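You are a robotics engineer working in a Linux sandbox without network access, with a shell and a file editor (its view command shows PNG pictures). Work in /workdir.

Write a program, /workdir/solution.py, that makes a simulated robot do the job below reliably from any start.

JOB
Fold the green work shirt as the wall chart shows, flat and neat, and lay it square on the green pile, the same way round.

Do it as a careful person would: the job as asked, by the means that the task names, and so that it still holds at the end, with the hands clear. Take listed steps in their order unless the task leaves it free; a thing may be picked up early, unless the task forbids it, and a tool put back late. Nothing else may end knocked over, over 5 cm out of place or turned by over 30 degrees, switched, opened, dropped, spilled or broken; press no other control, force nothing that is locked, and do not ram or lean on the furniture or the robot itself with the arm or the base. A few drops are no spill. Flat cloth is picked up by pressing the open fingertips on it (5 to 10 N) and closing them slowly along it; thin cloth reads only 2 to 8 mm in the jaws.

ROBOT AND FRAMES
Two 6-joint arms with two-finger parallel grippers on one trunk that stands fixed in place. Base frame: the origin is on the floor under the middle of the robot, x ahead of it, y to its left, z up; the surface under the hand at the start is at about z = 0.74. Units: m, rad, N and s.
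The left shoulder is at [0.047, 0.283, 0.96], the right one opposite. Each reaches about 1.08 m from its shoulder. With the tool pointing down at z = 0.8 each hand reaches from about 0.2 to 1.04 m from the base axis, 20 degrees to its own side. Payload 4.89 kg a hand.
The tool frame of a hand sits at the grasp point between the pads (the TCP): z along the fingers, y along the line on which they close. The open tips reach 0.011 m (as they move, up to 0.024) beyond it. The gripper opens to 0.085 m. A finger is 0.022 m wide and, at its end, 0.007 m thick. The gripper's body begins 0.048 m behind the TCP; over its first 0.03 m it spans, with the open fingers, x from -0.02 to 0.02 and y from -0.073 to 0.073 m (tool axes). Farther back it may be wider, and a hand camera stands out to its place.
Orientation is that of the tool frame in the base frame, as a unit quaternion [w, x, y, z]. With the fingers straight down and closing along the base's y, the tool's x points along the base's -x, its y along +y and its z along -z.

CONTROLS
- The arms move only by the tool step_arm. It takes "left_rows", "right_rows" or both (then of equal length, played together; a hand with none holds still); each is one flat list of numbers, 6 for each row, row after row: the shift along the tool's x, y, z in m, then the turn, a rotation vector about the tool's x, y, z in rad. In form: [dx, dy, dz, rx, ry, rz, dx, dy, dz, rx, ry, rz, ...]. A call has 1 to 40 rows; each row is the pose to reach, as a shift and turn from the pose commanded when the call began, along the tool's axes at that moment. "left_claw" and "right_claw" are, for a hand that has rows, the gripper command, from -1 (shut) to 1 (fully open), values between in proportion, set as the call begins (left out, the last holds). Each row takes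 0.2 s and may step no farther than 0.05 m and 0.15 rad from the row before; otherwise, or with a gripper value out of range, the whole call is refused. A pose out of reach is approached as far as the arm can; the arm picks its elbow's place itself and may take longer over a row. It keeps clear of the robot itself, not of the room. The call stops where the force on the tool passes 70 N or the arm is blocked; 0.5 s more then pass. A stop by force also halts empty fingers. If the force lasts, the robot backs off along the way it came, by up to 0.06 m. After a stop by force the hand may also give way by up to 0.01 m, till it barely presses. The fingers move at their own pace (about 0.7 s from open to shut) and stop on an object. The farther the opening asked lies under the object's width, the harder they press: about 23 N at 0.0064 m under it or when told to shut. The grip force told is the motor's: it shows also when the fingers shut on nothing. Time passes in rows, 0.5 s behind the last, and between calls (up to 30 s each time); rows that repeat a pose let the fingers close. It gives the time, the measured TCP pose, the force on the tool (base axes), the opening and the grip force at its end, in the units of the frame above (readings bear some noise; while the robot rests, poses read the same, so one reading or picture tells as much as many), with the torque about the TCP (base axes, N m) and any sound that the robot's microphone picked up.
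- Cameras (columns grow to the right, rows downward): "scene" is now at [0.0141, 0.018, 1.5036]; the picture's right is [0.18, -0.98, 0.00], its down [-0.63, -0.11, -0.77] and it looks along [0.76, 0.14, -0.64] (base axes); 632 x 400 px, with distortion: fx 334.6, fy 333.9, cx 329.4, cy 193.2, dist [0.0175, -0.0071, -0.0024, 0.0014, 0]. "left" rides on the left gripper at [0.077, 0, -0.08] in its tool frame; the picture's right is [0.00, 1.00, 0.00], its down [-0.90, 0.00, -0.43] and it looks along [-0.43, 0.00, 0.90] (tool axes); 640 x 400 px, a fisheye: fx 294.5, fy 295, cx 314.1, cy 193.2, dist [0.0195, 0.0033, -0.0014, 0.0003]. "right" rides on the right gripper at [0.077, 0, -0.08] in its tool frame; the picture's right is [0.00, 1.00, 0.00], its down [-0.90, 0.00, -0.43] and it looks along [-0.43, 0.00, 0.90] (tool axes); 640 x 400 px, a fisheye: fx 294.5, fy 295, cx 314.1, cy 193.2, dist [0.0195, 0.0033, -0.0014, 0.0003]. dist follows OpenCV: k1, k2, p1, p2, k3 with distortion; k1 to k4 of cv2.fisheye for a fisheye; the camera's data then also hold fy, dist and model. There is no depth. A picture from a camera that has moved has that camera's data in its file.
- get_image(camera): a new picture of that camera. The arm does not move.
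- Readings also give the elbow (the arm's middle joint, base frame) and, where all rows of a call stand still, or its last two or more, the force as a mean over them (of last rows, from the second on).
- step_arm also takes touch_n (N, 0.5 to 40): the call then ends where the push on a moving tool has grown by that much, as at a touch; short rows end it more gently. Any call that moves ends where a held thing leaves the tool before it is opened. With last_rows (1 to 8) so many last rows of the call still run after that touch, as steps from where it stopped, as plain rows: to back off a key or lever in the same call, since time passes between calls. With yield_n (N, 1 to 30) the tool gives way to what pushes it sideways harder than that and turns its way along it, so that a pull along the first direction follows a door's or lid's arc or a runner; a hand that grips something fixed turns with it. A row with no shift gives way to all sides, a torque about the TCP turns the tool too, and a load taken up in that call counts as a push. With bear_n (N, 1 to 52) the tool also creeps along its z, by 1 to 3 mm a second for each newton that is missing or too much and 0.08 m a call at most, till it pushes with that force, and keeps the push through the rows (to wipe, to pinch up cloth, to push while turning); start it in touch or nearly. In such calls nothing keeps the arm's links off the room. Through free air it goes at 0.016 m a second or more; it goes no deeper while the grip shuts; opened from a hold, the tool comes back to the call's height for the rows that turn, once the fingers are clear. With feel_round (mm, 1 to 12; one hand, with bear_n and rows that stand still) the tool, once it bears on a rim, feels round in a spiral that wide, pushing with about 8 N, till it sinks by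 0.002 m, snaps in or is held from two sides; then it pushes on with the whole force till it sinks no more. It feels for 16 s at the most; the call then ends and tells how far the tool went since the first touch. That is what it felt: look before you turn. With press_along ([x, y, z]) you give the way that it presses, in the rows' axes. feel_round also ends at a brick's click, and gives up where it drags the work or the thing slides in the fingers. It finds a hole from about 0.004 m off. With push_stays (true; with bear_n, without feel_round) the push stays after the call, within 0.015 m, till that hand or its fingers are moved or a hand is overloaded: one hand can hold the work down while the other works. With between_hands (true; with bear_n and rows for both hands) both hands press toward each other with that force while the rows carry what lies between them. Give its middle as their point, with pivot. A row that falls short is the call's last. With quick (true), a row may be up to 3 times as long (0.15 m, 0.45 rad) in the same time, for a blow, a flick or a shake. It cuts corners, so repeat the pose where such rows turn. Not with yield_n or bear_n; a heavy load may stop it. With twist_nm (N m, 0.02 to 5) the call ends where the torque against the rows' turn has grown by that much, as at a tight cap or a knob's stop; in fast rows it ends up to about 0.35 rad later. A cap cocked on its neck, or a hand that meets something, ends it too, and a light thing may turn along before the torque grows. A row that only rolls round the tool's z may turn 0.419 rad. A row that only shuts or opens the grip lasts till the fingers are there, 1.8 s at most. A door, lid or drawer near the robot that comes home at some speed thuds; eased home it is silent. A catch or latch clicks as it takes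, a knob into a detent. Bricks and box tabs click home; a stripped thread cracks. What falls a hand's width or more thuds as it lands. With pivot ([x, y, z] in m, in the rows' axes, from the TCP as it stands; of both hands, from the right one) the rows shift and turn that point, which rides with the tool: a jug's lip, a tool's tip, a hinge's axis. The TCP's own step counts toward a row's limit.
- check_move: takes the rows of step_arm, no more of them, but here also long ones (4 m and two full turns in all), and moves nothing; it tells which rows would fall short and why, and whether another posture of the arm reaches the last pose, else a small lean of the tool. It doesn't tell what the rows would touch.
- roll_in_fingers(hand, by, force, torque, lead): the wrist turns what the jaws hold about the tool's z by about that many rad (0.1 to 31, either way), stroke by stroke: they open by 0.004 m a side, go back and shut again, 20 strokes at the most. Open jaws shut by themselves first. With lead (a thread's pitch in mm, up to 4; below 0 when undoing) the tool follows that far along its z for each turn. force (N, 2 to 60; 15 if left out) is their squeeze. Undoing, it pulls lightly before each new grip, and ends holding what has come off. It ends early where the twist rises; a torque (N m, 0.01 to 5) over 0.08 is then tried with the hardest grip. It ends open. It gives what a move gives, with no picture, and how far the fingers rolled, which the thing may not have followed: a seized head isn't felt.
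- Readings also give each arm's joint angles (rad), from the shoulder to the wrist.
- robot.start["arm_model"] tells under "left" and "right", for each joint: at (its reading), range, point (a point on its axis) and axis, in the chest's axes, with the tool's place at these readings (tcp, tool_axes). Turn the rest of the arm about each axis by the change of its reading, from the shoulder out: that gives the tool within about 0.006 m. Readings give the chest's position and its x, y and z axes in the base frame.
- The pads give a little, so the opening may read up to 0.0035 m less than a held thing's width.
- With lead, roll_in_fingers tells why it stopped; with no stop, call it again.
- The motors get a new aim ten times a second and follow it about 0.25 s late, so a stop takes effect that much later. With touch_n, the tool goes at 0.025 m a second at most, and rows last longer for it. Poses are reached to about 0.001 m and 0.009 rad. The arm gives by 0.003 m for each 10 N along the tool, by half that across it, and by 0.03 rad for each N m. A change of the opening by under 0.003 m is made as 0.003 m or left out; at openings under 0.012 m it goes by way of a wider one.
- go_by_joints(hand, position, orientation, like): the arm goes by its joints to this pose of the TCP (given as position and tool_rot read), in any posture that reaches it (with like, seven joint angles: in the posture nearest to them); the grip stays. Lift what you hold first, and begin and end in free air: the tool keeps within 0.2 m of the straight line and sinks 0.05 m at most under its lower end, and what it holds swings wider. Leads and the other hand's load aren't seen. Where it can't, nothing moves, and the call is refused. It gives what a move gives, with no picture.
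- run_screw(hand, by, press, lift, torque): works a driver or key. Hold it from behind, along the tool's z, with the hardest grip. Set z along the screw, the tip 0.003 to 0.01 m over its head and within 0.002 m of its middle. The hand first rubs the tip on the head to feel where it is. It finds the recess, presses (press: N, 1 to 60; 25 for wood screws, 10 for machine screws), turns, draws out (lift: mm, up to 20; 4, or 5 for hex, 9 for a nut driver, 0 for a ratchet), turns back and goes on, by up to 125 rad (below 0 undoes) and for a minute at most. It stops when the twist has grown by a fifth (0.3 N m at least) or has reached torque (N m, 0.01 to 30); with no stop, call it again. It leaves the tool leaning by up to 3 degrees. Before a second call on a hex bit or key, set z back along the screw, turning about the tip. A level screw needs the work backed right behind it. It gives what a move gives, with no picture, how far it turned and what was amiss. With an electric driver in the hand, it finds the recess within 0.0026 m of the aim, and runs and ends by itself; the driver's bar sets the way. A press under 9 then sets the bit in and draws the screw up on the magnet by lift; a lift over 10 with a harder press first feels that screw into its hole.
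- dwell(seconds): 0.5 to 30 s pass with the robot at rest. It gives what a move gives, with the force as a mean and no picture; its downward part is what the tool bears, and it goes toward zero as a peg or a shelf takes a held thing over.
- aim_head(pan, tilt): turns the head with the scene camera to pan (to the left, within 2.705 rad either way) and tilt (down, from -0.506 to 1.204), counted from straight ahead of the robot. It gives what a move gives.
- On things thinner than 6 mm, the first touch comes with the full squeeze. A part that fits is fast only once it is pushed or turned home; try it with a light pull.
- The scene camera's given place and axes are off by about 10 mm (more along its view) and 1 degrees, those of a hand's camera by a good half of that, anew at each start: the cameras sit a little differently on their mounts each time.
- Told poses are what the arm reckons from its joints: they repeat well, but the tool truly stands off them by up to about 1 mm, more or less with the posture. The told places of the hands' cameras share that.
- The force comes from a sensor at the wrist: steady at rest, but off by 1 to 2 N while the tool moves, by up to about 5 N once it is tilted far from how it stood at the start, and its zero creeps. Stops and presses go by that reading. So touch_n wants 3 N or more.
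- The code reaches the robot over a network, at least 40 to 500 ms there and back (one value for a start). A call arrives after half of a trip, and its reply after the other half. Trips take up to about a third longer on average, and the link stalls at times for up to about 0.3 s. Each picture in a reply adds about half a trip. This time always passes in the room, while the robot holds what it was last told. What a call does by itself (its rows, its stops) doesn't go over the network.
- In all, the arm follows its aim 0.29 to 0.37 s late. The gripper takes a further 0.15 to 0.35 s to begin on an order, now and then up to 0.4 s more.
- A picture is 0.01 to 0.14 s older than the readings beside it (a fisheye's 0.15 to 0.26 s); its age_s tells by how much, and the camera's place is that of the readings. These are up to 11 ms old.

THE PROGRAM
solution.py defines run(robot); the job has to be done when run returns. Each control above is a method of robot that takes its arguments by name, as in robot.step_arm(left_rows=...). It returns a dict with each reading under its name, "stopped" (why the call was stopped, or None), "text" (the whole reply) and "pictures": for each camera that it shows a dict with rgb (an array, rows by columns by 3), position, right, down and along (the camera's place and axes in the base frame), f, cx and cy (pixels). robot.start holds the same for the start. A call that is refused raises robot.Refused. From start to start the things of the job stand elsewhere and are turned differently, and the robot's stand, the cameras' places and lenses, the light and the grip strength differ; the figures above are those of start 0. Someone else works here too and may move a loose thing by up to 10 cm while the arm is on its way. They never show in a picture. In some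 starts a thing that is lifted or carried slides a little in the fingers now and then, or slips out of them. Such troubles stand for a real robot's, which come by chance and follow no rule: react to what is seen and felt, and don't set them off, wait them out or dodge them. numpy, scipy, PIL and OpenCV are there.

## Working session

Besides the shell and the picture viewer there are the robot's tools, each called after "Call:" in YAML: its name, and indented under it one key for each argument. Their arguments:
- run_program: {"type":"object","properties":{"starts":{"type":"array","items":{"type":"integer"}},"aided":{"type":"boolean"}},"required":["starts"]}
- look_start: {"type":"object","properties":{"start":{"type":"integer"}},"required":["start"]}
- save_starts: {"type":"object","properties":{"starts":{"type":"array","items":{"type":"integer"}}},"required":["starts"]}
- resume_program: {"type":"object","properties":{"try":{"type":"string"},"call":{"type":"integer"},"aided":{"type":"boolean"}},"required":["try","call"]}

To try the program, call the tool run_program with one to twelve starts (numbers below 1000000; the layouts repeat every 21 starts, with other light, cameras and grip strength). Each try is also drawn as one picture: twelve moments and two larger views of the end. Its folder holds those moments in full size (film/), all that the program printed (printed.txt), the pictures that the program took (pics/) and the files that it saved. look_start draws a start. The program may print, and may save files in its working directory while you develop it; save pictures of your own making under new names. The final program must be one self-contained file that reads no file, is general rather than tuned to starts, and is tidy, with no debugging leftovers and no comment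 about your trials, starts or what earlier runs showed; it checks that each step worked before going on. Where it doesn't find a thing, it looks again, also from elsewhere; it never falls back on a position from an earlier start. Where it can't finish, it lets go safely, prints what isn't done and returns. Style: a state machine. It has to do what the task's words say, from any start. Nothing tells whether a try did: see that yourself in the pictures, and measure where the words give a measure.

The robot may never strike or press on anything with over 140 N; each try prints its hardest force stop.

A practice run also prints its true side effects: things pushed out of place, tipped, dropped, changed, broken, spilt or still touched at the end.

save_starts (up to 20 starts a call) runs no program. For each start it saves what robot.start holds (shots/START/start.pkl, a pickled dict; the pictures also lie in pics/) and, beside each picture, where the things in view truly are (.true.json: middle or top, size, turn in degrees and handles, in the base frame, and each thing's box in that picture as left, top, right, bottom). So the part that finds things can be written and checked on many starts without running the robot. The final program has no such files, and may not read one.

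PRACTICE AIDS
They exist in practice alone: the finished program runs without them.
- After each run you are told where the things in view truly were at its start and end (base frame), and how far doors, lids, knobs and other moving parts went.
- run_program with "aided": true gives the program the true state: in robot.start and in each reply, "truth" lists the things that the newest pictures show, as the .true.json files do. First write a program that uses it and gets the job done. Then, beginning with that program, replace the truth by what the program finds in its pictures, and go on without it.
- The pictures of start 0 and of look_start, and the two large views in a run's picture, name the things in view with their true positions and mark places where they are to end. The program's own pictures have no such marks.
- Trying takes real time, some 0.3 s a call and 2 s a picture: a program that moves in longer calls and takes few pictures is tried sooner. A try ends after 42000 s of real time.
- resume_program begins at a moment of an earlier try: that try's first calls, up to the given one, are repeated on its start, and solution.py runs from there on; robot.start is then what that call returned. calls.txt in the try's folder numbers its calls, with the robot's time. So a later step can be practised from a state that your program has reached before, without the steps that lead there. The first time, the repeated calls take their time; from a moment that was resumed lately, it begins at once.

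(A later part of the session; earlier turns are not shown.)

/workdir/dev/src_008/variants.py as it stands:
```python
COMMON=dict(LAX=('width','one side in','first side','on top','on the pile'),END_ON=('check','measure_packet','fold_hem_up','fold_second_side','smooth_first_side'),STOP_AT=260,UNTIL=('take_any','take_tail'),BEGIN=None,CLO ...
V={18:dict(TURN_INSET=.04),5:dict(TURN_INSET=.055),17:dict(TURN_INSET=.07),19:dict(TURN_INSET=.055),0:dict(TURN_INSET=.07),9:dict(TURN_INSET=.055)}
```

```bash
cd /workdir && ls && wc -l src/* && cat build.sh && cat src/variants.py && cat dev/mkdebug.py
```

```text
build.sh
built.py
dev
pics
runs
shots
sim
solution.py
src
start0
    0 src/extra.py
  168 src/s1_geom.py
  369 src/s2_vision.py
  267 src/s3_motion.py
  653 src/s4_states.py
  223 src/s9_debug.py
    4 src/variants.py
 1684 total
#!/bin/bash
# build.sh [debug [run state key=value...]|final]
cd /workdir; cat src/s1_geom.py src/s2_vision.py src/s3_motion.py src/s4_states.py > /workdir/built.py
if [ "$1" = debug ]; then shift; python dev/mkdebug.py "$@"; elif [ "$1" = final ]; then cp built.py solution.py; fi
COMMON=dict(LAX=('width','one side in','first side','on top','on the pile','shoulders do'),END_ON=('check','measure_packet','fold_hem_up','fold_second_side','smooth_first_side'),STOP_AT=300,UNTIL=('take_any','take_tail'),BEGIN=None,SCAN=True,CLOSE=(),FORCE=None,SEE=('turn_over',))
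B=dict(TURN_STROKE=((0.02,0.012,0.3),(0.09,0.015,0.0)))
P=dict(PATS=((-0.125,0.11),(-0.1,0.11)))
V={22:{},23:B,30:{},32:{**B,**P},35:B,26:P,28:{**B,**P},31:{},21:B,34:{},36:P,39:B}
"""mkdebug.py [run state[:k] key=value ...]: debug build; with a run, one that resumes at the k-th entry of a state."""
import pickle,sys,ast,os
G={}; exec(open('/workdir/src/variants.py').read(),G)
V={round(pickle.load(open(f'/workdir/shots/{n%21}/start.pkl','rb'))['left_position'][0],4):v for n,v in G['V'].items()}
assert len(V)==len(G['V'])
res=None; C=G['COMMON']
if len(sys.argv)>2:
    name,_,k=sys.argv[2].partition(':')
    res=[r for r in (eval(l,{"array":lambda x:("__arr__",x)}) for l in open(f'/workdir/runs/{sys.argv[1]}/states.txt')) if r[1]==name][int(k or 0)]
    print('resume',sys.argv[1],'call',res[0])
    for a in sys.argv[3:]:
        k,v=a.split('=',1)
        try: C[k]=eval(v,{})
        except Exception: C[k]=v
STATES='survey take_heap take_any take_packet take_tail pinch_tail lay_diagonal take_collar hand_over take_hem lay_half_folded take_second_corner hang_by_hem swap_hands take_shoulder lay_face_down smooth_first_side fold_second_side fold_hem_up measure_packet make_room fetch_pile turn_over smooth_chest check return_pile clear_up'.split()+G.get('MORE',[])
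d=open('/workdir/src/s9_debug.py').read().replace('exec(_VARIANTS)',f"VARIANTS = {V!r}\nCOMMON = {C!r}\nRESUME = {res!r}\nSTATES = {STATES!r}")
d=d.replace('exec(_EXTRA)',open('/workdir/src/extra.py').read())
open('/workdir/solution.py','w').write(open('/workdir/built.py').read()+d); print('starts',list(G['V']))
```

```bash
cd /workdir && cat src/s1_geom.py src/s3_motion.py
```

```text
"""Fold the green work shirt as the wall chart shows and lay it square on the green pile."""
import itertools

import cv2
import numpy as np
from scipy.optimize import least_squares
from scipy.spatial.transform import Rotation

LEFT, RIGHT = 'left', 'right'
HANDS = (LEFT, RIGHT)
SIDE = {LEFT: 1.0, RIGHT: -1.0}
OTHER = {LEFT: RIGHT, RIGHT: LEFT}
TABLE = 0.74

# The shirt, measured from its hem and its middle line, and its folded size.
PRINT_AT, COLLAR_AT = 0.479, 0.665
FOLDED_WIDTH, FOLDED_LENGTH, COLLAR_TO_FOLD = 0.286, 0.36, 0.07


class Trouble(Exception):
    """A move or a grip did not come out as it should."""


class Missed(Trouble):
    """A pinch caught too little of the cloth."""


class Unlike(Exception):
    """The shirt does not lie as the next step needs it."""


def expect(condition, otherwise):
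    if not condition:
        raise Unlike(otherwise)


# ---------------------------------------------------------------- geometry

def vec(*values):
    return np.array(values, float)


def norm(v):
    return float(np.linalg.norm(v))


def unit(v):
    return np.asarray(v, float) / (norm(v) + 1e-12)


def heading(angle):
    return vec(np.cos(angle), np.sin(angle))


def angle_of(v):
    return float(np.arctan2(v[1], v[0]))


def left_of(v):
    return vec(-v[1], v[0])


def wrap(angle, period=2 * np.pi):
    return (angle + period / 2) % period - period / 2


def above(xy, height):
    """The point that lies a given height over a place on the table."""
    return vec(xy[0], xy[1], TABLE + height)


def turn(rotation_vector):
    return Rotation.from_rotvec(rotation_vector).as_matrix()


def turn_between(a, b):
    return Rotation.from_matrix(a.T @ b).as_rotvec()


def tool_frame(yaw, lean=(0.0, 0.0)):
    """Fingers down, turned by yaw, then leant so that they point along the level vector lean (rad)."""
    lean = np.asarray(lean, float)
    axis = np.stack([lean[..., 1], -lean[..., 0], 0 * lean[..., 0]], -1)
    c, s = np.cos(yaw), np.sin(yaw)
    return turn(axis) @ np.array([[-c, -s, 0], [-s, c, 0], [0, 0, -1]])


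# ---------------------------------------------------------------- the arms

UPPER_ARM, FOREARM, WRIST, TOOL, WRIST_OFFSET = 0.425, 0.392, 0.100, 0.242, 0.134
FINGERTIP = 0.023
STRETCH = 0.806
BALL_RADII = vec(0.075, 0.075, 0.06, 0.06, 0.065, 0.065, 0.05, 0.045, 0.045, 0.05, 0.05, 0.05, 0.05,
                 0.05, 0.045, 0.042, 0.04, 0.024, 0.024, 0.027, 0.012)
HUB_BALL = 12


def arm_base(hand):
    return vec(0.06, 0.42 * SIDE[hand], 0.96)


def span(hand, point):
    """Level distance of a point from the arm's base."""
    return norm(np.asarray(point)[:2] - arm_base(hand)[:2])


def farthest_x(hand, y, radius):
    """The largest x at this y that lies within a radius of the arm's base."""
    base = arm_base(hand)
    return base[0] + np.sqrt(max(radius ** 2 - (y - base[1]) ** 2, 0.0))


def arm_shape(hand, tip, frames):
    """For several tool frames at one fingertip place: balls that cover the arm, its stretch and two wrist angles."""
    s, base, up = SIDE[hand], arm_base(hand), vec(0, 0, 1)
    x, y, z = frames[:, :, 0], frames[:, :, 1], frames[:, :, 2]
    position = tip - FINGERTIP * z
    hub = position - TOOL * z
    w = hub - base
    r = np.sqrt(np.maximum(w[:, 0] ** 2 + w[:, 1] ** 2 - WRIST_OFFSET ** 2, 1e-6))
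    azimuth = np.arctan2(w[:, 1], w[:, 0]) + s * np.arctan2(WRIST_OFFSET, r)
    out = np.stack([np.cos(azimuth), np.sin(azimuth), 0 * r], 1)
    inner = s * np.stack([out[:, 1], -out[:, 0], 0 * r], 1)
    pitch = np.arctan2((z * out).sum(1), -z[:, 2])
    link = out * np.cos(pitch)[:, None] + up * np.sin(pitch)[:, None]
    a, b = r - WRIST * np.cos(pitch), w[:, 2] - WRIST * np.sin(pitch)
    stretch = np.hypot(a, b)
    bend = np.arccos(np.clip((stretch ** 2 - UPPER_ARM ** 2 - FOREARM ** 2) / (2 * UPPER_ARM * FOREARM), -1, 1))
    lift = np.arctan2(a, b) - np.arctan2(FOREARM * np.sin(bend), UPPER_ARM + FOREARM * np.cos(bend))
    elbow = base + UPPER_ARM * (out * np.sin(lift)[:, None] + up * np.cos(lift)[:, None])
    knuckle = hub - WRIST * link
    wrist = knuckle - WRIST_OFFSET * inner
    sideways = (z * inner).sum(1)
    roll = np.arctan2(-(x * np.cross(z, link)).sum(1), -(x * link).sum(1))
    balls = [base + 0 * inner] + [base + 0.137 * inner + t * (elbow - base) for t in (0, 0.3, 0.65, 1)]
    balls += [elbow + t * (wrist - elbow) for t in (0, 0.25, 0.5, 0.75, 1)]
    balls += [(wrist + knuckle) / 2, knuckle, hub - 0.02 * z, hub + 0.04 * z]
    balls += [position - d * z for d in (0.15, 0.11, 0.075)]
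    balls += [position - 0.055 * z + d * y for d in (-0.04, 0.04)]
    balls += [position + 0.085 * x - 0.09 * z, position - 0.01 * z]
    return np.stack(balls, 1), stretch, sideways, roll


class Room:
    """The table's edges, the walls and the strip that is free to work on."""

    def __init__(self):
        self.front, self.back, self.wall = 0.0, 2.0, -2.0
        self.left, self.tall, self.pile = 2.0, 2.0, None

    def right(self):
        return float(self.pile.corners()[:, 1].max())

    def ground(self, point, margin=0.035):
        """Height over the table of what lies at or close to a place."""
        return self.pile.gear.height if self.pile.covers(point[:2], margin) else 0.0

    def clearance(self, points):
        """Distance of points from the table, what stands on it, the walls and the robot's own stand."""
        x, y, z = points[..., 0], points[..., 1], points[..., 2]
        floor = TABLE + 0.025 * (y > self.left - 0.02)
        if self.pile:
            floor = floor + self.pile.gear.height * self.pile.covers(points[..., :2], 0.02)
        sign = np.stack([self.tall - y, self.front + 0.4 - x, z - TABLE - 0.23])
        stand = np.stack([x - 0.17, z - 0.8])
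        return np.min([z - floor, self.back - x, y - self.wall, np.hypot(x, y) - 0.1,
                       np.linalg.norm(np.maximum(sign, 0), axis=0),
                       np.linalg.norm(np.maximum(stand, 0), axis=0)], axis=0)


# ---------------------------------------------------------------- motion

PINCH_OPENING, FULL_OPENING = 0.045, 0.085
TIP_TRAVEL = 0.013
CLOTH_STIFFNESS = 150.0
LEANS = np.array([(0.0, 0.0)] + [size * heading(a) for size in np.arange(0.12, 1.5, 0.12)
                                 for a in np.linspace(0, 2 * np.pi, 8 + 2 * int(size * 14), endpoint=False)])


class Aim:
    """Where the fingertips go, the hand's yaw, the lean wished for, and whether it must be kept along the jaws."""

    def __init__(self, position, yaw, lean=(0.0, 0.0), level=False):
        self.position, self.yaw, self.lean, self.level = np.asarray(position, float), yaw, vec(*lean), level

    def turned(self, angle):
        return Aim(self.position, self.yaw + angle, self.lean, self.level)

    def shifted(self, x, y, z):
        return Aim(self.position + [x, y, z], self.yaw, self.lean, self.level)


def as_stops(paths):
    return [dict(zip(paths, aims)) for aims in zip(*paths.values())]


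class Arms:
    """Plans and plays the moves of both arms, clear of the room and of each other.

    A stop is a dict with an Aim for each hand that moves. While a hand holds cloth, the half turns
    chosen at its pinch are added to the yaw of its aims.
    """

    def __init__(self, robot, room):
        self.robot, self.room, self.state = robot, room, dict(robot.start)
        self.position, self.lean = {}, {}
        self.yaw, self.half_turns = dict.fromkeys(HANDS, 0.0), dict.fromkeys(HANDS, 0.0)
        self.shut, self.strokes, self.misses = set(), {}, 0
        for hand in HANDS:
            self.read_pose(hand, with_turn=True)

    def measured(self, hand):
        w, x, y, z = self.state[hand + '_tool_rot']
        frame = Rotation.from_quat([x, y, z, w]).as_matrix()
        return self.state[hand + '_position'] + FINGERTIP * frame[:, 2], frame

    def read_pose(self, hand, with_turn=False):
        self.position[hand], frame = self.measured(hand)
        if with_turn:
            lean = self.lean[hand] = unit(frame[:2, 2]) * np.arccos(np.clip(-frame[2, 2], -1, 1))
            self.yaw[hand] += wrap(angle_of(-(turn([-lean[1], lean[0], 0]) @ frame)[:, 0]) - self.yaw[hand])

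    def frame(self, hand):
        return tool_frame(self.yaw[hand], self.lean[hand])

    def place(self, hand):
        return self.position[hand][:2]

    def height(self, hand):
        return self.position[hand][2] - TABLE

    def here(self, hand):
        return Aim(self.position[hand], self.yaw[hand] - self.half_turns[hand], self.lean[hand])

    def holds(self, hand):
        return hand in self.shut and 0.0006 < self.state[hand + '_gripper_width'] < 0.03

    def balls(self, hand):
        return arm_shape(hand, self.position[hand], self.frame(hand)[None])[0][0]

    def best_lean(self, hand, aim, others=None, previous=None):
        """The lean that suits an aim best: (lean, the arm's balls, shortfall in m, cost)."""
        if aim.level:
            closing = left_of(heading(aim.yaw))
            leans = np.arange(-1.0, 1.01, 0.05)[:, None] * heading(aim.yaw) + (aim.lean @ closing) * closing
        else:
            leans = np.vstack([LEANS, aim.lean])
        balls, stretch, sideways, roll = arm_shape(hand, aim.position, tool_frame(aim.yaw, leans))
        gap = (self.room.clearance(balls[:, 2:-1]) - BALL_RADII[2:-1]).min(1)
        roll += 2 * np.pi * np.round((angle_of(aim.position - arm_base(hand)) - aim.yaw - roll) / (2 * np.pi))
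        short = np.maximum(stretch - STRETCH, 0) * 3 + np.maximum(0.19 - stretch, 0) + np.maximum(-gap, 0)
        short += np.maximum(0.17 - np.linalg.norm(balls[:, HUB_BALL, :2] - arm_base(hand)[:2], axis=1), 0)
        short += 0.2 * np.maximum(abs(sideways) - 0.88, 0) + 0.1 * np.maximum(abs(roll) - 2.98, 0)
        crowding = np.maximum(0.015 - gap, 0)
        if others is not None:
            squares = (balls ** 2).sum(2)[:, :, None] + (others ** 2).sum(1) - 2 * balls @ others.T
            apart = (np.sqrt(np.maximum(squares, 0)) - BALL_RADII[:, None] - BALL_RADII).min((1, 2))
            short += np.maximum(0.015 - apart, 0)
            crowding += 0.5 * np.maximum(0.05 - apart, 0)
        cost = 200 * short + 12 * crowding + 8 * np.maximum(stretch - 0.78, 0) + ((leans - aim.lean) ** 2).sum(1)
        if previous is not None:
            cost += 0.3 * ((leans - previous) ** 2).sum(1)
        best = np.argmin(cost)
        return leans[best], balls[best], short[best], cost[best]

    def settle(self, stop, previous=None):
        """Leans for the hands at one stop: (leans, shortfall, cost)."""
        balls = {hand: None if hand in stop else self.balls(hand) for hand in HANDS}
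        found = {}
        for hand in (list(stop) * 2)[:2 * len(stop) - 1]:
            found[hand] = self.best_lean(hand, stop[hand], balls[OTHER[hand]], previous and previous[hand])
            balls[hand] = found[hand][1]
        return ({hand: f[0] for hand, f in found.items()},
                sum(f[2] for f in found.values()), sum(f[3] for f in found.values()))

    def choose_half_turns(self, stops):
        """Half a turn makes no difference to a pinch: (cost, shortfall at the pinch, half turns that suit best)."""
        choices, weights = [], vec(4.0, *[1.0] * (len(stops) - 1))
        for hand, first in stops[0].items():
            scored = []
            for extra in np.pi * np.arange(-3, 4):
                if abs(first.yaw + extra - angle_of(first.position - arm_base(hand))) < 3.3:
                    cost = weights @ [self.best_lean(hand, stop[hand].turned(extra))[3] for stop in stops]
                    scored.append((cost + 0.04 * abs(first.yaw + extra - self.yaw[hand]), extra))
            choices.append(sorted(scored)[:2])
        results = []
        for choice in itertools.product(*choices):
            extras = {**self.half_turns, **{hand: extra for hand, (_, extra) in zip(stops[0], choice)}}
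            settled = [self.settle({hand: aim.turned(extras[hand]) for hand, aim in stop.items()}) for stop in stops]
            turning = sum(abs(aim.yaw + extras[hand] - self.yaw[hand]) for hand, aim in stops[0].items())
            results.append((weights @ [s[2] for s in settled] + 0.04 * turning, settled[0][1], extras))
        return min(results, key=lambda result: result[0])

    def move(self, stops, speed=0.5, wait=0, rest=0, opening=None):
        """Take the hands through the stops together, with still rows before (wait) and after (rest)."""
        hands = list(stops[0])
        track = {hand: [(self.position[hand], self.yaw[hand], self.lean[hand])] * (1 + wait) for hand in hands}
        for stop in stops:
            stop = {hand: stop[hand].turned(self.half_turns[hand]) for hand in hands}
            begin = {hand: track[hand][-1] for hand in hands}
            legs = int(np.ceil(max(max(norm(stop[hand].position - begin[hand][0]) / 0.2,
                                       abs(stop[hand].yaw - begin[hand][1]), 0.01) for hand in hands)))
            for leg in range(1, legs + 1):
                t = leg / legs
                now = {hand: Aim(begin[hand][0] * (1 - t) + aim.position * t, begin[hand][1] * (1 - t) + aim.yaw * t,
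                                 aim.lean * t, aim.level and leg == legs) for hand, aim in stop.items()}
                last = {hand: track[hand][-1] for hand in hands}
                leans = self.settle(now, {hand: last[hand][2] for hand in hands})[0]
                ends = {hand: (now[hand].position, now[hand].yaw, leans[hand]) for hand in hands}
                rows = max(max(norm(ends[hand][0] - last[hand][0]) / (0.2 * speed),
                               np.hypot(ends[hand][1] - last[hand][1], norm(ends[hand][2] - last[hand][2])) / 0.33)
                           for hand in hands)
                rows = max(1, int(np.ceil(rows - 0.03)))
                for hand in hands:
                    track[hand] += [tuple(a + (b - a) * row / rows for a, b in zip(last[hand], ends[hand]))
                                    for row in range(1, rows + 1)]
        track = {hand: track[hand][1:] + track[hand][-1:] * rest for hand in hands}
        for first in range(0, len(track[hands[0]]), 40):
            self.play({hand: poses[first:first + 40] for hand, poses in track.items()}, opening)
        if rest:
            for hand in hands:
                self.read_pose(hand)

    def play(self, track, opening=None, **feel):
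        """One call: rows for a track of poses. With a stop by feel, the hands must not turn in it."""
        call = dict(feel)
        for hand, poses in track.items():
            start = self.frame(hand)
            origin = self.position[hand] - FINGERTIP * start[:, 2]
            frames = [tool_frame(yaw, lean) for _, yaw, lean in poses]
            rows = np.array([np.r_[start.T @ (pose[0] - FINGERTIP * frame[:, 2] - origin), turn_between(start, frame)]
                             for pose, frame in zip(poses, frames)])
            steps = np.diff(np.vstack([np.zeros(6), rows]), axis=0).reshape(-1, 2, 3)
            if (np.linalg.norm(steps, axis=2) > [0.049, 0.148]).any():
                call['quick'] = True
            call[hand + '_rows'] = rows.ravel().tolist()
            if hand in self.shut:
                call[hand + '_claw'] = -1.0
            elif opening:
                call[hand + '_claw'] = float(np.clip(opening / 0.0425 - 1, -1, 1))
        self.state.update(self.robot.step_arm(**call))
        trouble = None if feel else self.state['stopped']
        if trouble and 'left the tool' in trouble and not self.shut:
            for hand in track:
                self.read_pose(hand, with_turn=True)
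            return self.move([{hand: Aim(*poses[-1]).turned(-self.half_turns[hand]) for hand, poses in track.items()}],
                             0.3, opening=opening)
        for hand, poses in track.items():
            self.position[hand], self.yaw[hand], self.lean[hand] = poses[-1]
            if not feel and not trouble and norm(self.measured(hand)[0] - self.position[hand]) > 0.025:
                trouble = f'the {hand} hand fell short of its aim'
        for hand in track:
            if feel or trouble:
                self.read_pose(hand, with_turn=bool(trouble))
        empty = [hand for hand in self.shut if not self.holds(hand) and not ('bear_n' in feel and hand in track)]
        if empty or trouble:
            raise Trouble(f'the {empty[0]} hand is empty' if empty else trouble)

    def within_reach(self, hand, aim):
        """The aim, turned a little if the hand cannot reach it as it is."""
        for twist in (0.0, 0.2, -0.2, 0.4, -0.4):
            if min(self.best_lean(hand, aim.turned(twist + extra))[2] for extra in np.pi * np.arange(-2, 3)) < 0.005:
                return aim.turned(twist)
        return aim

    def set_down(self, spots, later=(), opening=PINCH_OPENING):
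        """Press the open fingertips on the cloth at these aims; later are the stops to come."""
        _, short, half_turns = self.choose_half_turns([spots, *later])
        if short > 0.02:
            raise Unlike('the cloth is out of reach')
        self.half_turns = half_turns
        shorter = TIP_TRAVEL * (opening / FULL_OPENING) ** 2
        self.move([{hand: aim.shifted(0, 0, rise - shorter) for hand, aim in spots.items()}
                   for rise in (0.115, 0.035, 0.01, 0.001)], speed=0.55, opening=opening)
        for _ in range(3):
            if min(self.state[hand + '_wrist_force'][2] for hand in spots) < 4.0:
                self.press(spots, rows=3)

    def pinch(self, spots, later=(), opening=PINCH_OPENING):
        """Set the fingertips down and shut them on the cloth."""
        self.set_down({hand: self.within_reach(hand, aim) for hand, aim in spots.items()}, later, opening)
        self.shut.update(spots)
        self.press(spots)
        for hand in spots:
            if not 0.0018 < self.state[hand + '_gripper_width'] < 0.03:
                self.misses += 1
                raise Missed(f'the {hand} hand did not catch the cloth')
        self.misses = 0

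    def press(self, hands, force=6.5, rows=1, shift=(0.0, 0.0)):
        """Bear on what lies under the fingertips, and slide it by a shift."""
        self.play({hand: [(self.position[hand] + np.r_[shift, 0.0] * row / rows, self.yaw[hand], self.lean[hand])
                          for row in range(1, rows + 1)] for hand in hands}, bear_n=force)

    def pat(self, stops):
        """At each of these stops the open fingertips press the cloth flat."""
        for stop in stops:
            self.move(as_stops({hand: [self.here(hand).shifted(0, 0, 0.04), aim.shifted(0, 0, 0.04), aim]
                                for hand, aim in stop.items()}), 0.25, opening=PINCH_OPENING)
            self.press(stop, PAT_FORCE)

    def plan_stroke(self, *steps):
        """How both hands smooth the cloth when they let go: each step is a shift and the share of the lean that is left."""
        self.strokes = dict.fromkeys(HANDS, steps)

    def let_go(self, hands, then=()):
        """Open these hands, make the planned stroke or else draw back, lift them and go on to further stops."""
        self.shut.difference_update(hands)
        self.half_turns.update(dict.fromkeys(hands, 0.0))
        stops = as_stops({hand: [Aim(self.position[hand] + shift, self.yaw[hand], self.lean[hand] * share)
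                                 for shift, share in self.strokes.pop(hand, [(-0.03 * self.frame(hand)[:, 2], 1.0)])]
                          for hand in hands})
        line = self.place(LEFT) - self.place(RIGHT)
        apart = unit(line) * np.clip(0.16 - norm(line) / 2, 0.0, 0.08)
        self.move([*stops, {hand: aim.shifted(*(SIDE[hand] * apart), 0.09) for hand, aim in stops[-1].items()}, *then],
                  wait=3, rest=2 * bool(then), opening=PINCH_OPENING)

    def tension(self):
        """The pull between the hands (N) and their distance."""
        line = self.position[LEFT] - self.position[RIGHT]
        forces = vec(*self.state['right_wrist_force']) - self.state['left_wrist_force']
        return float(forces @ unit(line)) / 2, norm(line)

    def stretch(self, most):
        """Part the hands till the cloth between them is taut; gives the distance at which it barely is."""
        for _ in range(3):
            pull, distance = self.tension()
            if pull > 2.0 or distance > most - 0.004:
                break
            way = unit(self.position[LEFT] - self.position[RIGHT])
            steps = np.linspace(0, (most - distance) / 2, 6)[1:]
            self.play({hand: [(self.position[hand] + SIDE[hand] * step * way, self.yaw[hand], self.lean[hand])
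                              for step in steps] for hand in HANDS}, touch_n=3.0)
        pull, distance = self.tension()
        return distance - max(pull - 1.2, 0.0) / CLOTH_STIFFNESS
```

```bash
cd /workdir && sed -n 1,330p src/s4_states.py
```

```text
# ---------------------------------------------------------------- ways of the hands

QUARTER = np.pi / 2
CORNER_INSET, EDGE_INSET = 0.021, 0.018
LAY_SPEED = 0.25
NEAREST_X, LEFTMOST_HEM = 0.3, 0.35


def vantage(hand, target, yaw=0.0, height=0.42):
    """An aim from which the hand's camera has a place in the middle of its clear field."""
    base, front = arm_base(hand)[:2], heading(yaw)
    place = base + unit(target - base) * np.clip(span(hand, target), 0.4, 0.76)
    ahead, aside = np.arctan(vec((target - place) @ front + 0.077, (target - place) @ left_of(front)) / (height + 0.1))
    return Aim(above(place, height), yaw, (ahead - 0.21) * front + aside / 2 * left_of(front))


class Hold:
    """Both hands on one edge of the cloth, the left one higher by rise. Its angle points from right to left."""

    def __init__(self, room, width, left_twist, right_twist, rise=0.0):
        self.room, self.width, self.twist = room, width, {LEFT: left_twist, RIGHT: right_twist}
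        self.rise = {LEFT: rise, RIGHT: 0.0}

    def at(self, middle, height, angle=QUARTER, lean=(0.0, 0.0)):
        half = np.sqrt(self.width ** 2 - self.rise[LEFT] ** 2) / 2 * heading(angle)
        places = {hand: middle + SIDE[hand] * half for hand in HANDS}
        return {hand: Aim(above(place, max(height + self.rise[hand], self.room.ground(place) + 0.022)),
                          angle + self.twist[hand], lean) for hand, place in places.items()}

    def lay(self, end, way, length, angle=QUARTER, floor=0.0, lean=0.0, drag=0.04, height=0.022):
        """Stops that lay a hanging sheet out along a way, trailing its lower edge by drag before it stays."""
        flat = length + 0.022 - height
        return [self.at(end - (flat + drag) * way, floor + length + 0.03, angle),
                self.at(end - (flat - 0.05) * way, floor + length - 0.03, angle),
                self.at(end - 0.4 * flat * way, floor + height + 0.44 * flat, angle),
                self.at(end - 0.05 * way, floor + height + 0.04, angle, -0.7 * lean * way),
                self.at(end, floor + height, angle, -lean * way)]


def fold_arc(room, grip, way, travel, top, end_height, lean):
    """Aims that carry a pinched edge over a fold, a given distance along a way."""
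    aims = []
    for share in np.linspace(0, 1, 7)[1:]:
        place = grip.position[:2] + way * travel / 2 * (1 - np.cos(np.pi * share))
        height = max(room.ground(place) + end_height, top * travel * np.sin(np.pi * share))
        aims.append(Aim(above(place, height), grip.yaw, -lean * way * share ** 1.5))
    return aims


# ---------------------------------------------------------------- the job

class Job:
    """The state machine. Each state is a method that returns the next one, or None when all is done."""

    def __init__(self, robot):
        self.robot, self.room, self.eyes = robot, Room(), Eyes(robot)
        self.arms = Arms(robot, self.room)
        self.shirt_at, self.packet, self.shoulders, self.pile_home = None, None, None, None
        self.keeper, self.slides, self.failures = LEFT, 0, 0
        self.done, self.after_return = False, None

    def run(self, state):
        while state:
            try:
                state = state()
            except (Trouble, Unlike, self.robot.Refused) as problem:
                print(f'{state.__name__}: {problem}')
                self.failures += 1
                state = self.recovery(state, problem)
        print('The shirt lies folded on the pile.' if self.done else 'Not done: the shirt does not lie folded on the pile.')
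        if self.pile_is_away():
            print('Not done: the pile is not back in its place.')

    # -- helpers

    def spot(self, point, inward, inset, height=0.003, near=0.0):
        """A pinch at an inset from a tip or an edge, closing across the way into the cloth; deeper after a miss."""
        return Aim(above(point + (inset + 0.005 * self.arms.misses) * inward, height),
                   near + wrap(angle_of(inward) - near), level=True)

    def hanging(self, top, kind):
        """The depths under a point at which the head's camera sees a kind of surface, one for each small patch."""
        view, window = self.eyes.view('scene'), cells((-0.12, 0.1), (0.12, top[2] - TABLE), 0.005)
        points = (top + np.dstack([0 * window[..., 0], window * [1, -1]])).astype('f4')
        return window[opened(cv2.remap(view.kinds, *view.pixels(points), cv2.INTER_NEAREST) == kind, 1), 1]

    def look(self, targets, inward=0.0):
        """Views of a place by each of these hands, turned inward by an angle; they first let go of what they hold."""
        stop = {hand: vantage(hand, vec(*target), -SIDE[hand] * inward) for hand, target in targets.items()}
        if any(hand in self.arms.shut or self.arms.height(hand) < 0.15 for hand in stop):
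            self.arms.let_go(list(stop), [stop])
        else:
            self.arms.half_turns.update(dict.fromkeys(stop, 0.0))
            self.arms.move([stop], rest=2, opening=PINCH_OPENING)
        return [self.eyes.view(hand) for hand in stop]

    def inspect(self):
        """The shirt's shape where it was last known to lie, seen by both hands."""
        shape = Shape(self.look({hand: self.shirt_at + [0.0, 0.17 * SIDE[hand]] for hand in HANDS}, QUARTER), self.room)
        self.shirt_at = shape.middle
        return shape

    def middle_of_strip(self):
        room = self.room
        return vec(max(room.front + 0.3, 0.55), np.clip(-0.06, room.right() + 0.17, room.left - 0.3))

    def hem_hold(self, width=0.42):
        return Hold(self.room, width, -0.75 * np.pi, -0.25 * np.pi)

    # -- states

    def survey(self):
        """Calibrate the hand cameras and find the table, the pile and the shirt."""
        room, views = self.room, [self.eyes.first[hand] for hand in HANDS]
        for aside in (0.0, -0.08, 0.08):
            for stop in ({LEFT: Aim((0.46, 0.24 + aside, 1.16), 0.0, (-0.22, 0.0)),
                          RIGHT: Aim((0.52, -0.3 + aside, 1.18), 0.0, (-0.05, -0.1))},
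                         {LEFT: Aim((0.6, 0.2 + aside, 1.12), -1.5),
                          RIGHT: Aim((0.6, -0.26 + aside, 1.12), 1.5, (0.0, -0.15))}):
                self.arms.move([stop], rest=3)
                views += [self.eyes.view(hand) for hand in HANDS]
            if calibrate(views, self.eyes.mounts) and find_room(views, room):
                room.pile = find_pile(views, cells((room.front, room.wall), (room.back, 0.3)))
            if room.pile:
                break
        else:
            raise Unlike('the pile is not in sight')
        find_clutter(views, room)
        self.shirt_at = Shape(views, room).middle
        self.robot.aim_head(pan=angle_of(self.middle_of_strip()), tilt=0.62)
        return self.take_heap

    def doubled_hold(self):
        """The hold in which the shirt hangs doubled, and the stop at which it is stretched."""
        hold = Hold(self.room, 0.5, -1.1 * np.pi, 0.0)
        return hold, hold.at(vec(max(self.room.front + 0.18, 0.46), self.middle_of_strip()[1] + 0.03), 0.54)

    def take_heap(self):
        """The right hand takes the chest by its print, and the left hand the hem corner farthest from it."""
        shape = self.inspect()
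        gear = shape.find_print(0.025)
        expect(gear is not None, 'the print does not show')
        tip, inward = shape.tip(lambda points: np.linalg.norm(points - gear.middle, axis=1), 0.03)
        away = unit(gear.middle - tip)
        rim = shape.tip(lambda points: points @ away)[0] - gear.middle
        chest = gear.middle + (rim / 2 if norm(rim) < 0.08 else 0.0)
        hang = self.doubled_hold()[1]
        self.arms.pinch({LEFT: self.spot(tip - TAB[1] * left_of(inward), heading(angle_of(inward) + TAB[2]), TAB[0], 0.004, near=-1.0),
                         RIGHT: self.spot(chest, -away, 0.0, 0.012, near=2.0)},
                        [hang, {**hang, LEFT: self.hem_hold().at(self.middle_of_strip(), 0.7)[LEFT]}], TAB[3])
        return self.lay_half_folded

    def lay_doubled(self, least):
        """Stretch the shirt between the hands and lay it down, what hangs lowest nearest to the robot."""
        arms, room, (hold, hang) = self.arms, self.room, self.doubled_hold()
        low = min(arms.height(hand) for hand in HANDS)
        arms.move([{hand: arms.here(hand).shifted(0, 0, max(low + 0.15 - arms.height(hand), 0)) for hand in HANDS},
                   hang], 0.4, rest=2)
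        hold.width = arms.stretch(0.82) - 0.005
        expect(hold.width > least, 'the hands do not hold the right places')
        y, height = (min(room.left - 0.09, 0.25), 0.022) if hold.width < 0.635 else (room.left + 0.03, 0.18)
        x = min(max(room.front + 0.08, 0.36) + 0.49 - height, farthest_x(LEFT, y, 1.0))
        arms.move(hold.lay(vec(x, y - hold.width / 2), vec(1.0, 0.0), 0.43, height=height), LAY_SPEED)

    def lay_half_folded(self):
        """Stretched from a hem corner to the chest or the collar, the shirt hangs with its other hem corner lowest."""
        self.lay_doubled(0.52)
        return self.take_second_corner

    def take_second_corner(self):
        arms, held = self.arms, self.arms.place(LEFT)
        shape = Shape(self.look({RIGHT: held + [arms.height(LEFT) - 0.32, -0.25]}), self.room)
        tip, inward = shape.tip(lambda points: points @ heading(0.9 * np.pi))
        expect(0.35 < norm(tip - held) + arms.height(LEFT) < 0.56, 'the second hem corner has not come out')
        arms.pinch({RIGHT: self.spot(tip, inward, CORNER_INSET)}, [self.hem_hold().at(self.middle_of_strip(), 0.7)])
        return self.hang_by_hem

    def hang_by_hem(self):
        """Hung by both hem corners the shirt falls open; it is then laid chest up, hem toward the robot."""
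        arms, hold, middle = self.arms, self.hem_hold(), self.middle_of_strip()
        line = arms.place(LEFT) - arms.place(RIGHT)
        between = (arms.place(LEFT) + arms.place(RIGHT)) / 2
        hold.width = min(hold.width, norm(line))
        lifted = hold.at((between + middle) / 2, 0.45, QUARTER + wrap(angle_of(line) - QUARTER) / 2)
        hold.width = 0.41
        arms.move([{hand: arms.here(hand).shifted(0, 0, 0.15) for hand in HANDS}, lifted, hold.at(middle, 0.76)], 0.4, rest=2)
        hold.width = arms.stretch(0.53)
        expect(0.4 < hold.width < 0.497, 'the hands do not hold the two hem corners')
        hold.width -= 0.005
        pale = self.hanging((arms.position[LEFT] + arms.position[RIGHT]) / 2, PALE)
        if (abs(pale - PRINT_AT - 0.02) < 0.1).sum() > 64:
            return self.swap_hands
        stops = hold.lay(vec(NEAREST_X, middle[1]), vec(-1.0, 0.0), COLLAR_AT, drag=0.06, height=0.14)
        arms.move(stops[:1], 0.35)
        arms.move(stops[1:], LAY_SPEED)
        return self.take_shoulder

    def side_hold(self, width=0.58):
        """The hold by a hem corner and its shoulder, and where the hands' middle ends laying the shirt."""
        end = vec(max(self.room.front + 0.08, 0.39), min(self.room.left - 0.04, LEFTMOST_HEM) - width / 2)
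        return Hold(self.room, width, -np.pi, 0.0, FIRST_RISE), end

    def take_shoulder(self):
        """The right hand moves from its corner to where the first side fold meets the shoulder."""
        arms, hem = self.arms, self.arms.place(LEFT)
        shape = Shape(self.look({RIGHT: hem + [0.46, -0.2]}), self.room)
        gear = shape.find_print(CLOTH_HEIGHT)
        expect(gear is not None, 'the chest does not show')
        up = heading(0.0 if gear.spin is None else gear.angle_near(0.0))
        left = left_of(up)
        collar = shape.tip(lambda points: points @ (up + 0.15 * left) - ((points - gear.middle) @ left < 0.0))[0]
        rim = shape.outline[shape.free & ((shape.outline - collar) @ left > 0.02)]
        rim = rim[abs(np.linalg.norm(rim - collar, axis=1) - COLLAR_TO_FOLD) < 0.003]
        expect(len(rim) and norm(collar - gear.middle - (COLLAR_AT - PRINT_AT) * up - 0.07 * left) < 0.06,
               'the shoulder does not lie open')
        grip = self.spot(rim[np.argmax(rim @ up)], -up, EDGE_INSET, near=np.pi)
        hold, end = self.side_hold()
        stops = hold.lay(end, vec(-1.0, 0.0), 0.5)
        arms.pinch({RIGHT: grip}, [stops[0], stops[-1]])
        return self.lay_face_down

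    def lay_face_down(self):
        """Hung by hem corner and shoulder, the shirt is laid chest down, and that side is folded in."""
        arms, (hold, end) = self.arms, self.side_hold()
        line = arms.place(LEFT) - arms.place(RIGHT)
        between, angle = (arms.place(LEFT) + arms.place(RIGHT)) / 2, np.pi + wrap(angle_of(line) - np.pi)
        hold.width = min(norm(line), 0.57)
        goal = vec(self.middle_of_strip()[0] + 0.08, end[1] - 0.01)
        arms.move([hold.at(between + (goal - between) * share, height, angle + (QUARTER - angle) * share)
                   for share, height in ((0.0, 0.12), (0.25, 0.38), (0.6, 0.54), (1.0, 0.56))], 0.4, rest=2)
        hold, end = self.side_hold(arms.stretch(0.71) - 0.01)
        expect(0.57 < hold.width < 0.68, 'the hands do not hold hem corner and shoulder')
        across = vec(1.0, 0.0)
        stops = hold.lay(end, -across, 0.5, drag=0.02)
        for aim in (stop[LEFT] for stop in stops):
            aim.position[0] = min(aim.position[0], farthest_x(LEFT, aim.position[1], 1.0))
        shoulder, corner = stops[-1][RIGHT], stops[-1][LEFT]
        stops += [{RIGHT: shoulder, LEFT: Aim(above(corner.position[:2] + share * (FIRST_RISE + 0.01) * across, height),
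                                              corner.yaw, -lean * across)}
                  for share, height, lean in ((0.65, 0.052, 0.4), (1.0, 0.022, 0.6))]
        arms.move(stops[:1], 0.35)
        arms.move(stops[1:], LAY_SPEED)
        self.shirt_at = end + [0.2, -0.02]
        return self.smooth_first_side

    def measure_from_hem(self, shape):
        """For a shirt with its hem to the left: the near hem corner and the ways to the collar and across."""
        corner = shape.tip(lambda points: points @ vec(-1.0, 1.0))[0]
        point, up = shape.edge(corner, vec(0.0, -1.0), vec(-1.0, 0.0), 0.05, 0.5)
        across = left_of(up)
        hem = shape.profile(point, across, -up, 0.03, 0.25)
        expect(len(hem) >= 6, 'the hem is not in sight')
        return point - up * np.median(hem[:, 1]), up, across

    def smooth_first_side(self):
        """The left hand moves from the corner to the fold. Lifted by the fold, side and sleeve fall smooth."""
        arms, shoulder = self.arms, self.arms.place(RIGHT)
        shape = Shape(self.look({LEFT: self.shirt_at + [-0.05, 0.2]}, QUARTER), self.room)
        origin, up, across = self.measure_from_hem(shape)
        expect(0.3 < (shape.tip(lambda points: points @ (across - up))[0] - origin) @ across < 0.4,
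               'the first side is not folded in')
        grip = self.spot(origin + 0.016 * up, across, 0.015).turned(-QUARTER)
        hem = grip.position[:2]
        end = vec(min(hem[0], shoulder[0]) - 0.02, (hem[1] + shoulder[1]) / 2)
        stops = Hold(self.room, norm(hem - shoulder), -np.pi, 0.0).lay(end, vec(-1.0, 0.0), 0.24, lean=0.5, drag=0.025)
        arms.pinch({LEFT: grip}, [stops[0], stops[-1]])
        arms.move([{hand: arms.here(hand).shifted(0.03, 0, 0.05) for hand in HANDS}, *stops], LAY_SPEED)
        arms.plan_stroke((vec(-0.05, 0.0, 0.0), 1.0))
        return self.fold_second_side

    def fold_second_side(self):
        """The far hem corner and the far sleeve are carried over toward the robot."""
        shape = self.inspect()
        origin, up, across = self.measure_from_hem(shape)
        corner = shape.tip(lambda points: points @ (across - up))[0]
        sleeve = shape.tip(lambda points: points @ (across + 0.25 * up))
        expect(0.32 < (corner - origin) @ across < 0.4 and 0.41 < (sleeve[0] - origin) @ across < 0.56
               and not shape.find_print(CLOTH_HEIGHT), 'the shirt does not lie face down with one side in')
        grips = {LEFT: self.spot(corner + 0.014 * up, -across, 0.02, near=-np.pi).turned(QUARTER),
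                 RIGHT: self.spot(*sleeve, 0.024, near=np.pi).turned(-QUARTER)}
        stops = as_stops({hand: fold_arc(self.room, grip, -across,
                                         2 * ((grip.position[:2] - origin) @ across - STRIP_WIDTH) - SIDE_LOSS[hand], 0.38, 0.024, 0.6)
                          for hand, grip in grips.items()})
        self.arms.pinch(grips, stops[2::3])
        self.arms.move(stops, LAY_SPEED)
        self.arms.plan_stroke((np.r_[-0.05 * across, 0.0], 1.0))
        self.shirt_at = origin + up * COLLAR_AT / 2 + across * STRIP_WIDTH / 2
        return self.fold_hem_up

    def hem_path(self, grips, up, drag):
        """Stops that carry the hem over. Lifting it first draws the whole shirt a given distance toward its hem."""
        paths = {}
        for hand, grip in grips.items():
            apart = (grip.position - grips[OTHER[hand]].position)[:2]
            taut = grip.shifted(*(unit(apart) * HEM_SPREAD / 2), 0)
            drawn = taut.shifted(*(-drag * up), 0)
            paths[hand] = [taut.shifted(0, 0, 0.015), Aim(drawn.position + [*(HEM_DRAWS * up), HEM_LIFT], grip.yaw),
                           *fold_arc(self.room, drawn, up, HEM_TRAVEL - apart @ up, 0.46, HEM_H, HEM_LEAN)[2:]]
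        return as_stops(paths)

    def fold_hem_up(self):
        """Both hem corners are carried over to the shoulders, as far from the pile as the arms allow."""
        arms, shape = self.arms, self.inspect()
        origin, up, across = self.measure_from_hem(shape)
        widths = shape.profile(origin, up, across, 0.03, 0.45)[:, 1]
        expect(len(widths) >= 20 and np.percentile(abs(widths - STRIP_WIDTH), 90) < 0.035,
               'the sides are not folded to width')
        up = unit(up + shape.edge(origin, up, across, 0.03, 0.5)[1])
        across = left_of(up)
        corners = [self.spot(shape.tip(lambda points: points @ (sign * across - up))[0] - sign * HEM_GRIP[0] * across,
                             up, HEM_GRIP[1], 0.005).turned(QUARTER) for sign in (-1, 1)]
        hem = origin + across * STRIP_WIDTH / 2
        self.packet = Box(hem + up * (COLLAR_AT - FOLDED_LENGTH / 2), angle_of(up), FOLDED_LENGTH, STRIP_WIDTH)
        wanted = max(self.lack_of_room(), 1.15 * (span(LEFT, hem + HEM_TRAVEL * up) - 0.98), HEM_DRAWS)
        plans = []
        for grips in (dict(zip(HANDS, corners)), dict(zip(HANDS, corners[::-1]))):
            for drag in np.arange(wanted, 0.06, -0.025):
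                stops = self.hem_path(grips, up, drag)
                plans.append((arms.choose_half_turns([grips, stops[1], stops[-1]])[0] - 4 * drag, grips, stops, drag))
        _, grips, stops, drag = min(plans, key=lambda plan: plan[0])
        arms.pinch(grips, [stops[1], stops[-1]], HEM_GRIP[2])
        arms.move(stops, LAY_SPEED)
        arms.plan_stroke((np.r_[HEM_STROKE * up, -0.012], 0.0))
        self.shirt_at = self.packet.at(-drag, 0.0)
        return self.measure_packet

    def find_pile_again(self, views):
        """The pile may have been moved; keep the newer sight of it if it is a clear one."""
```

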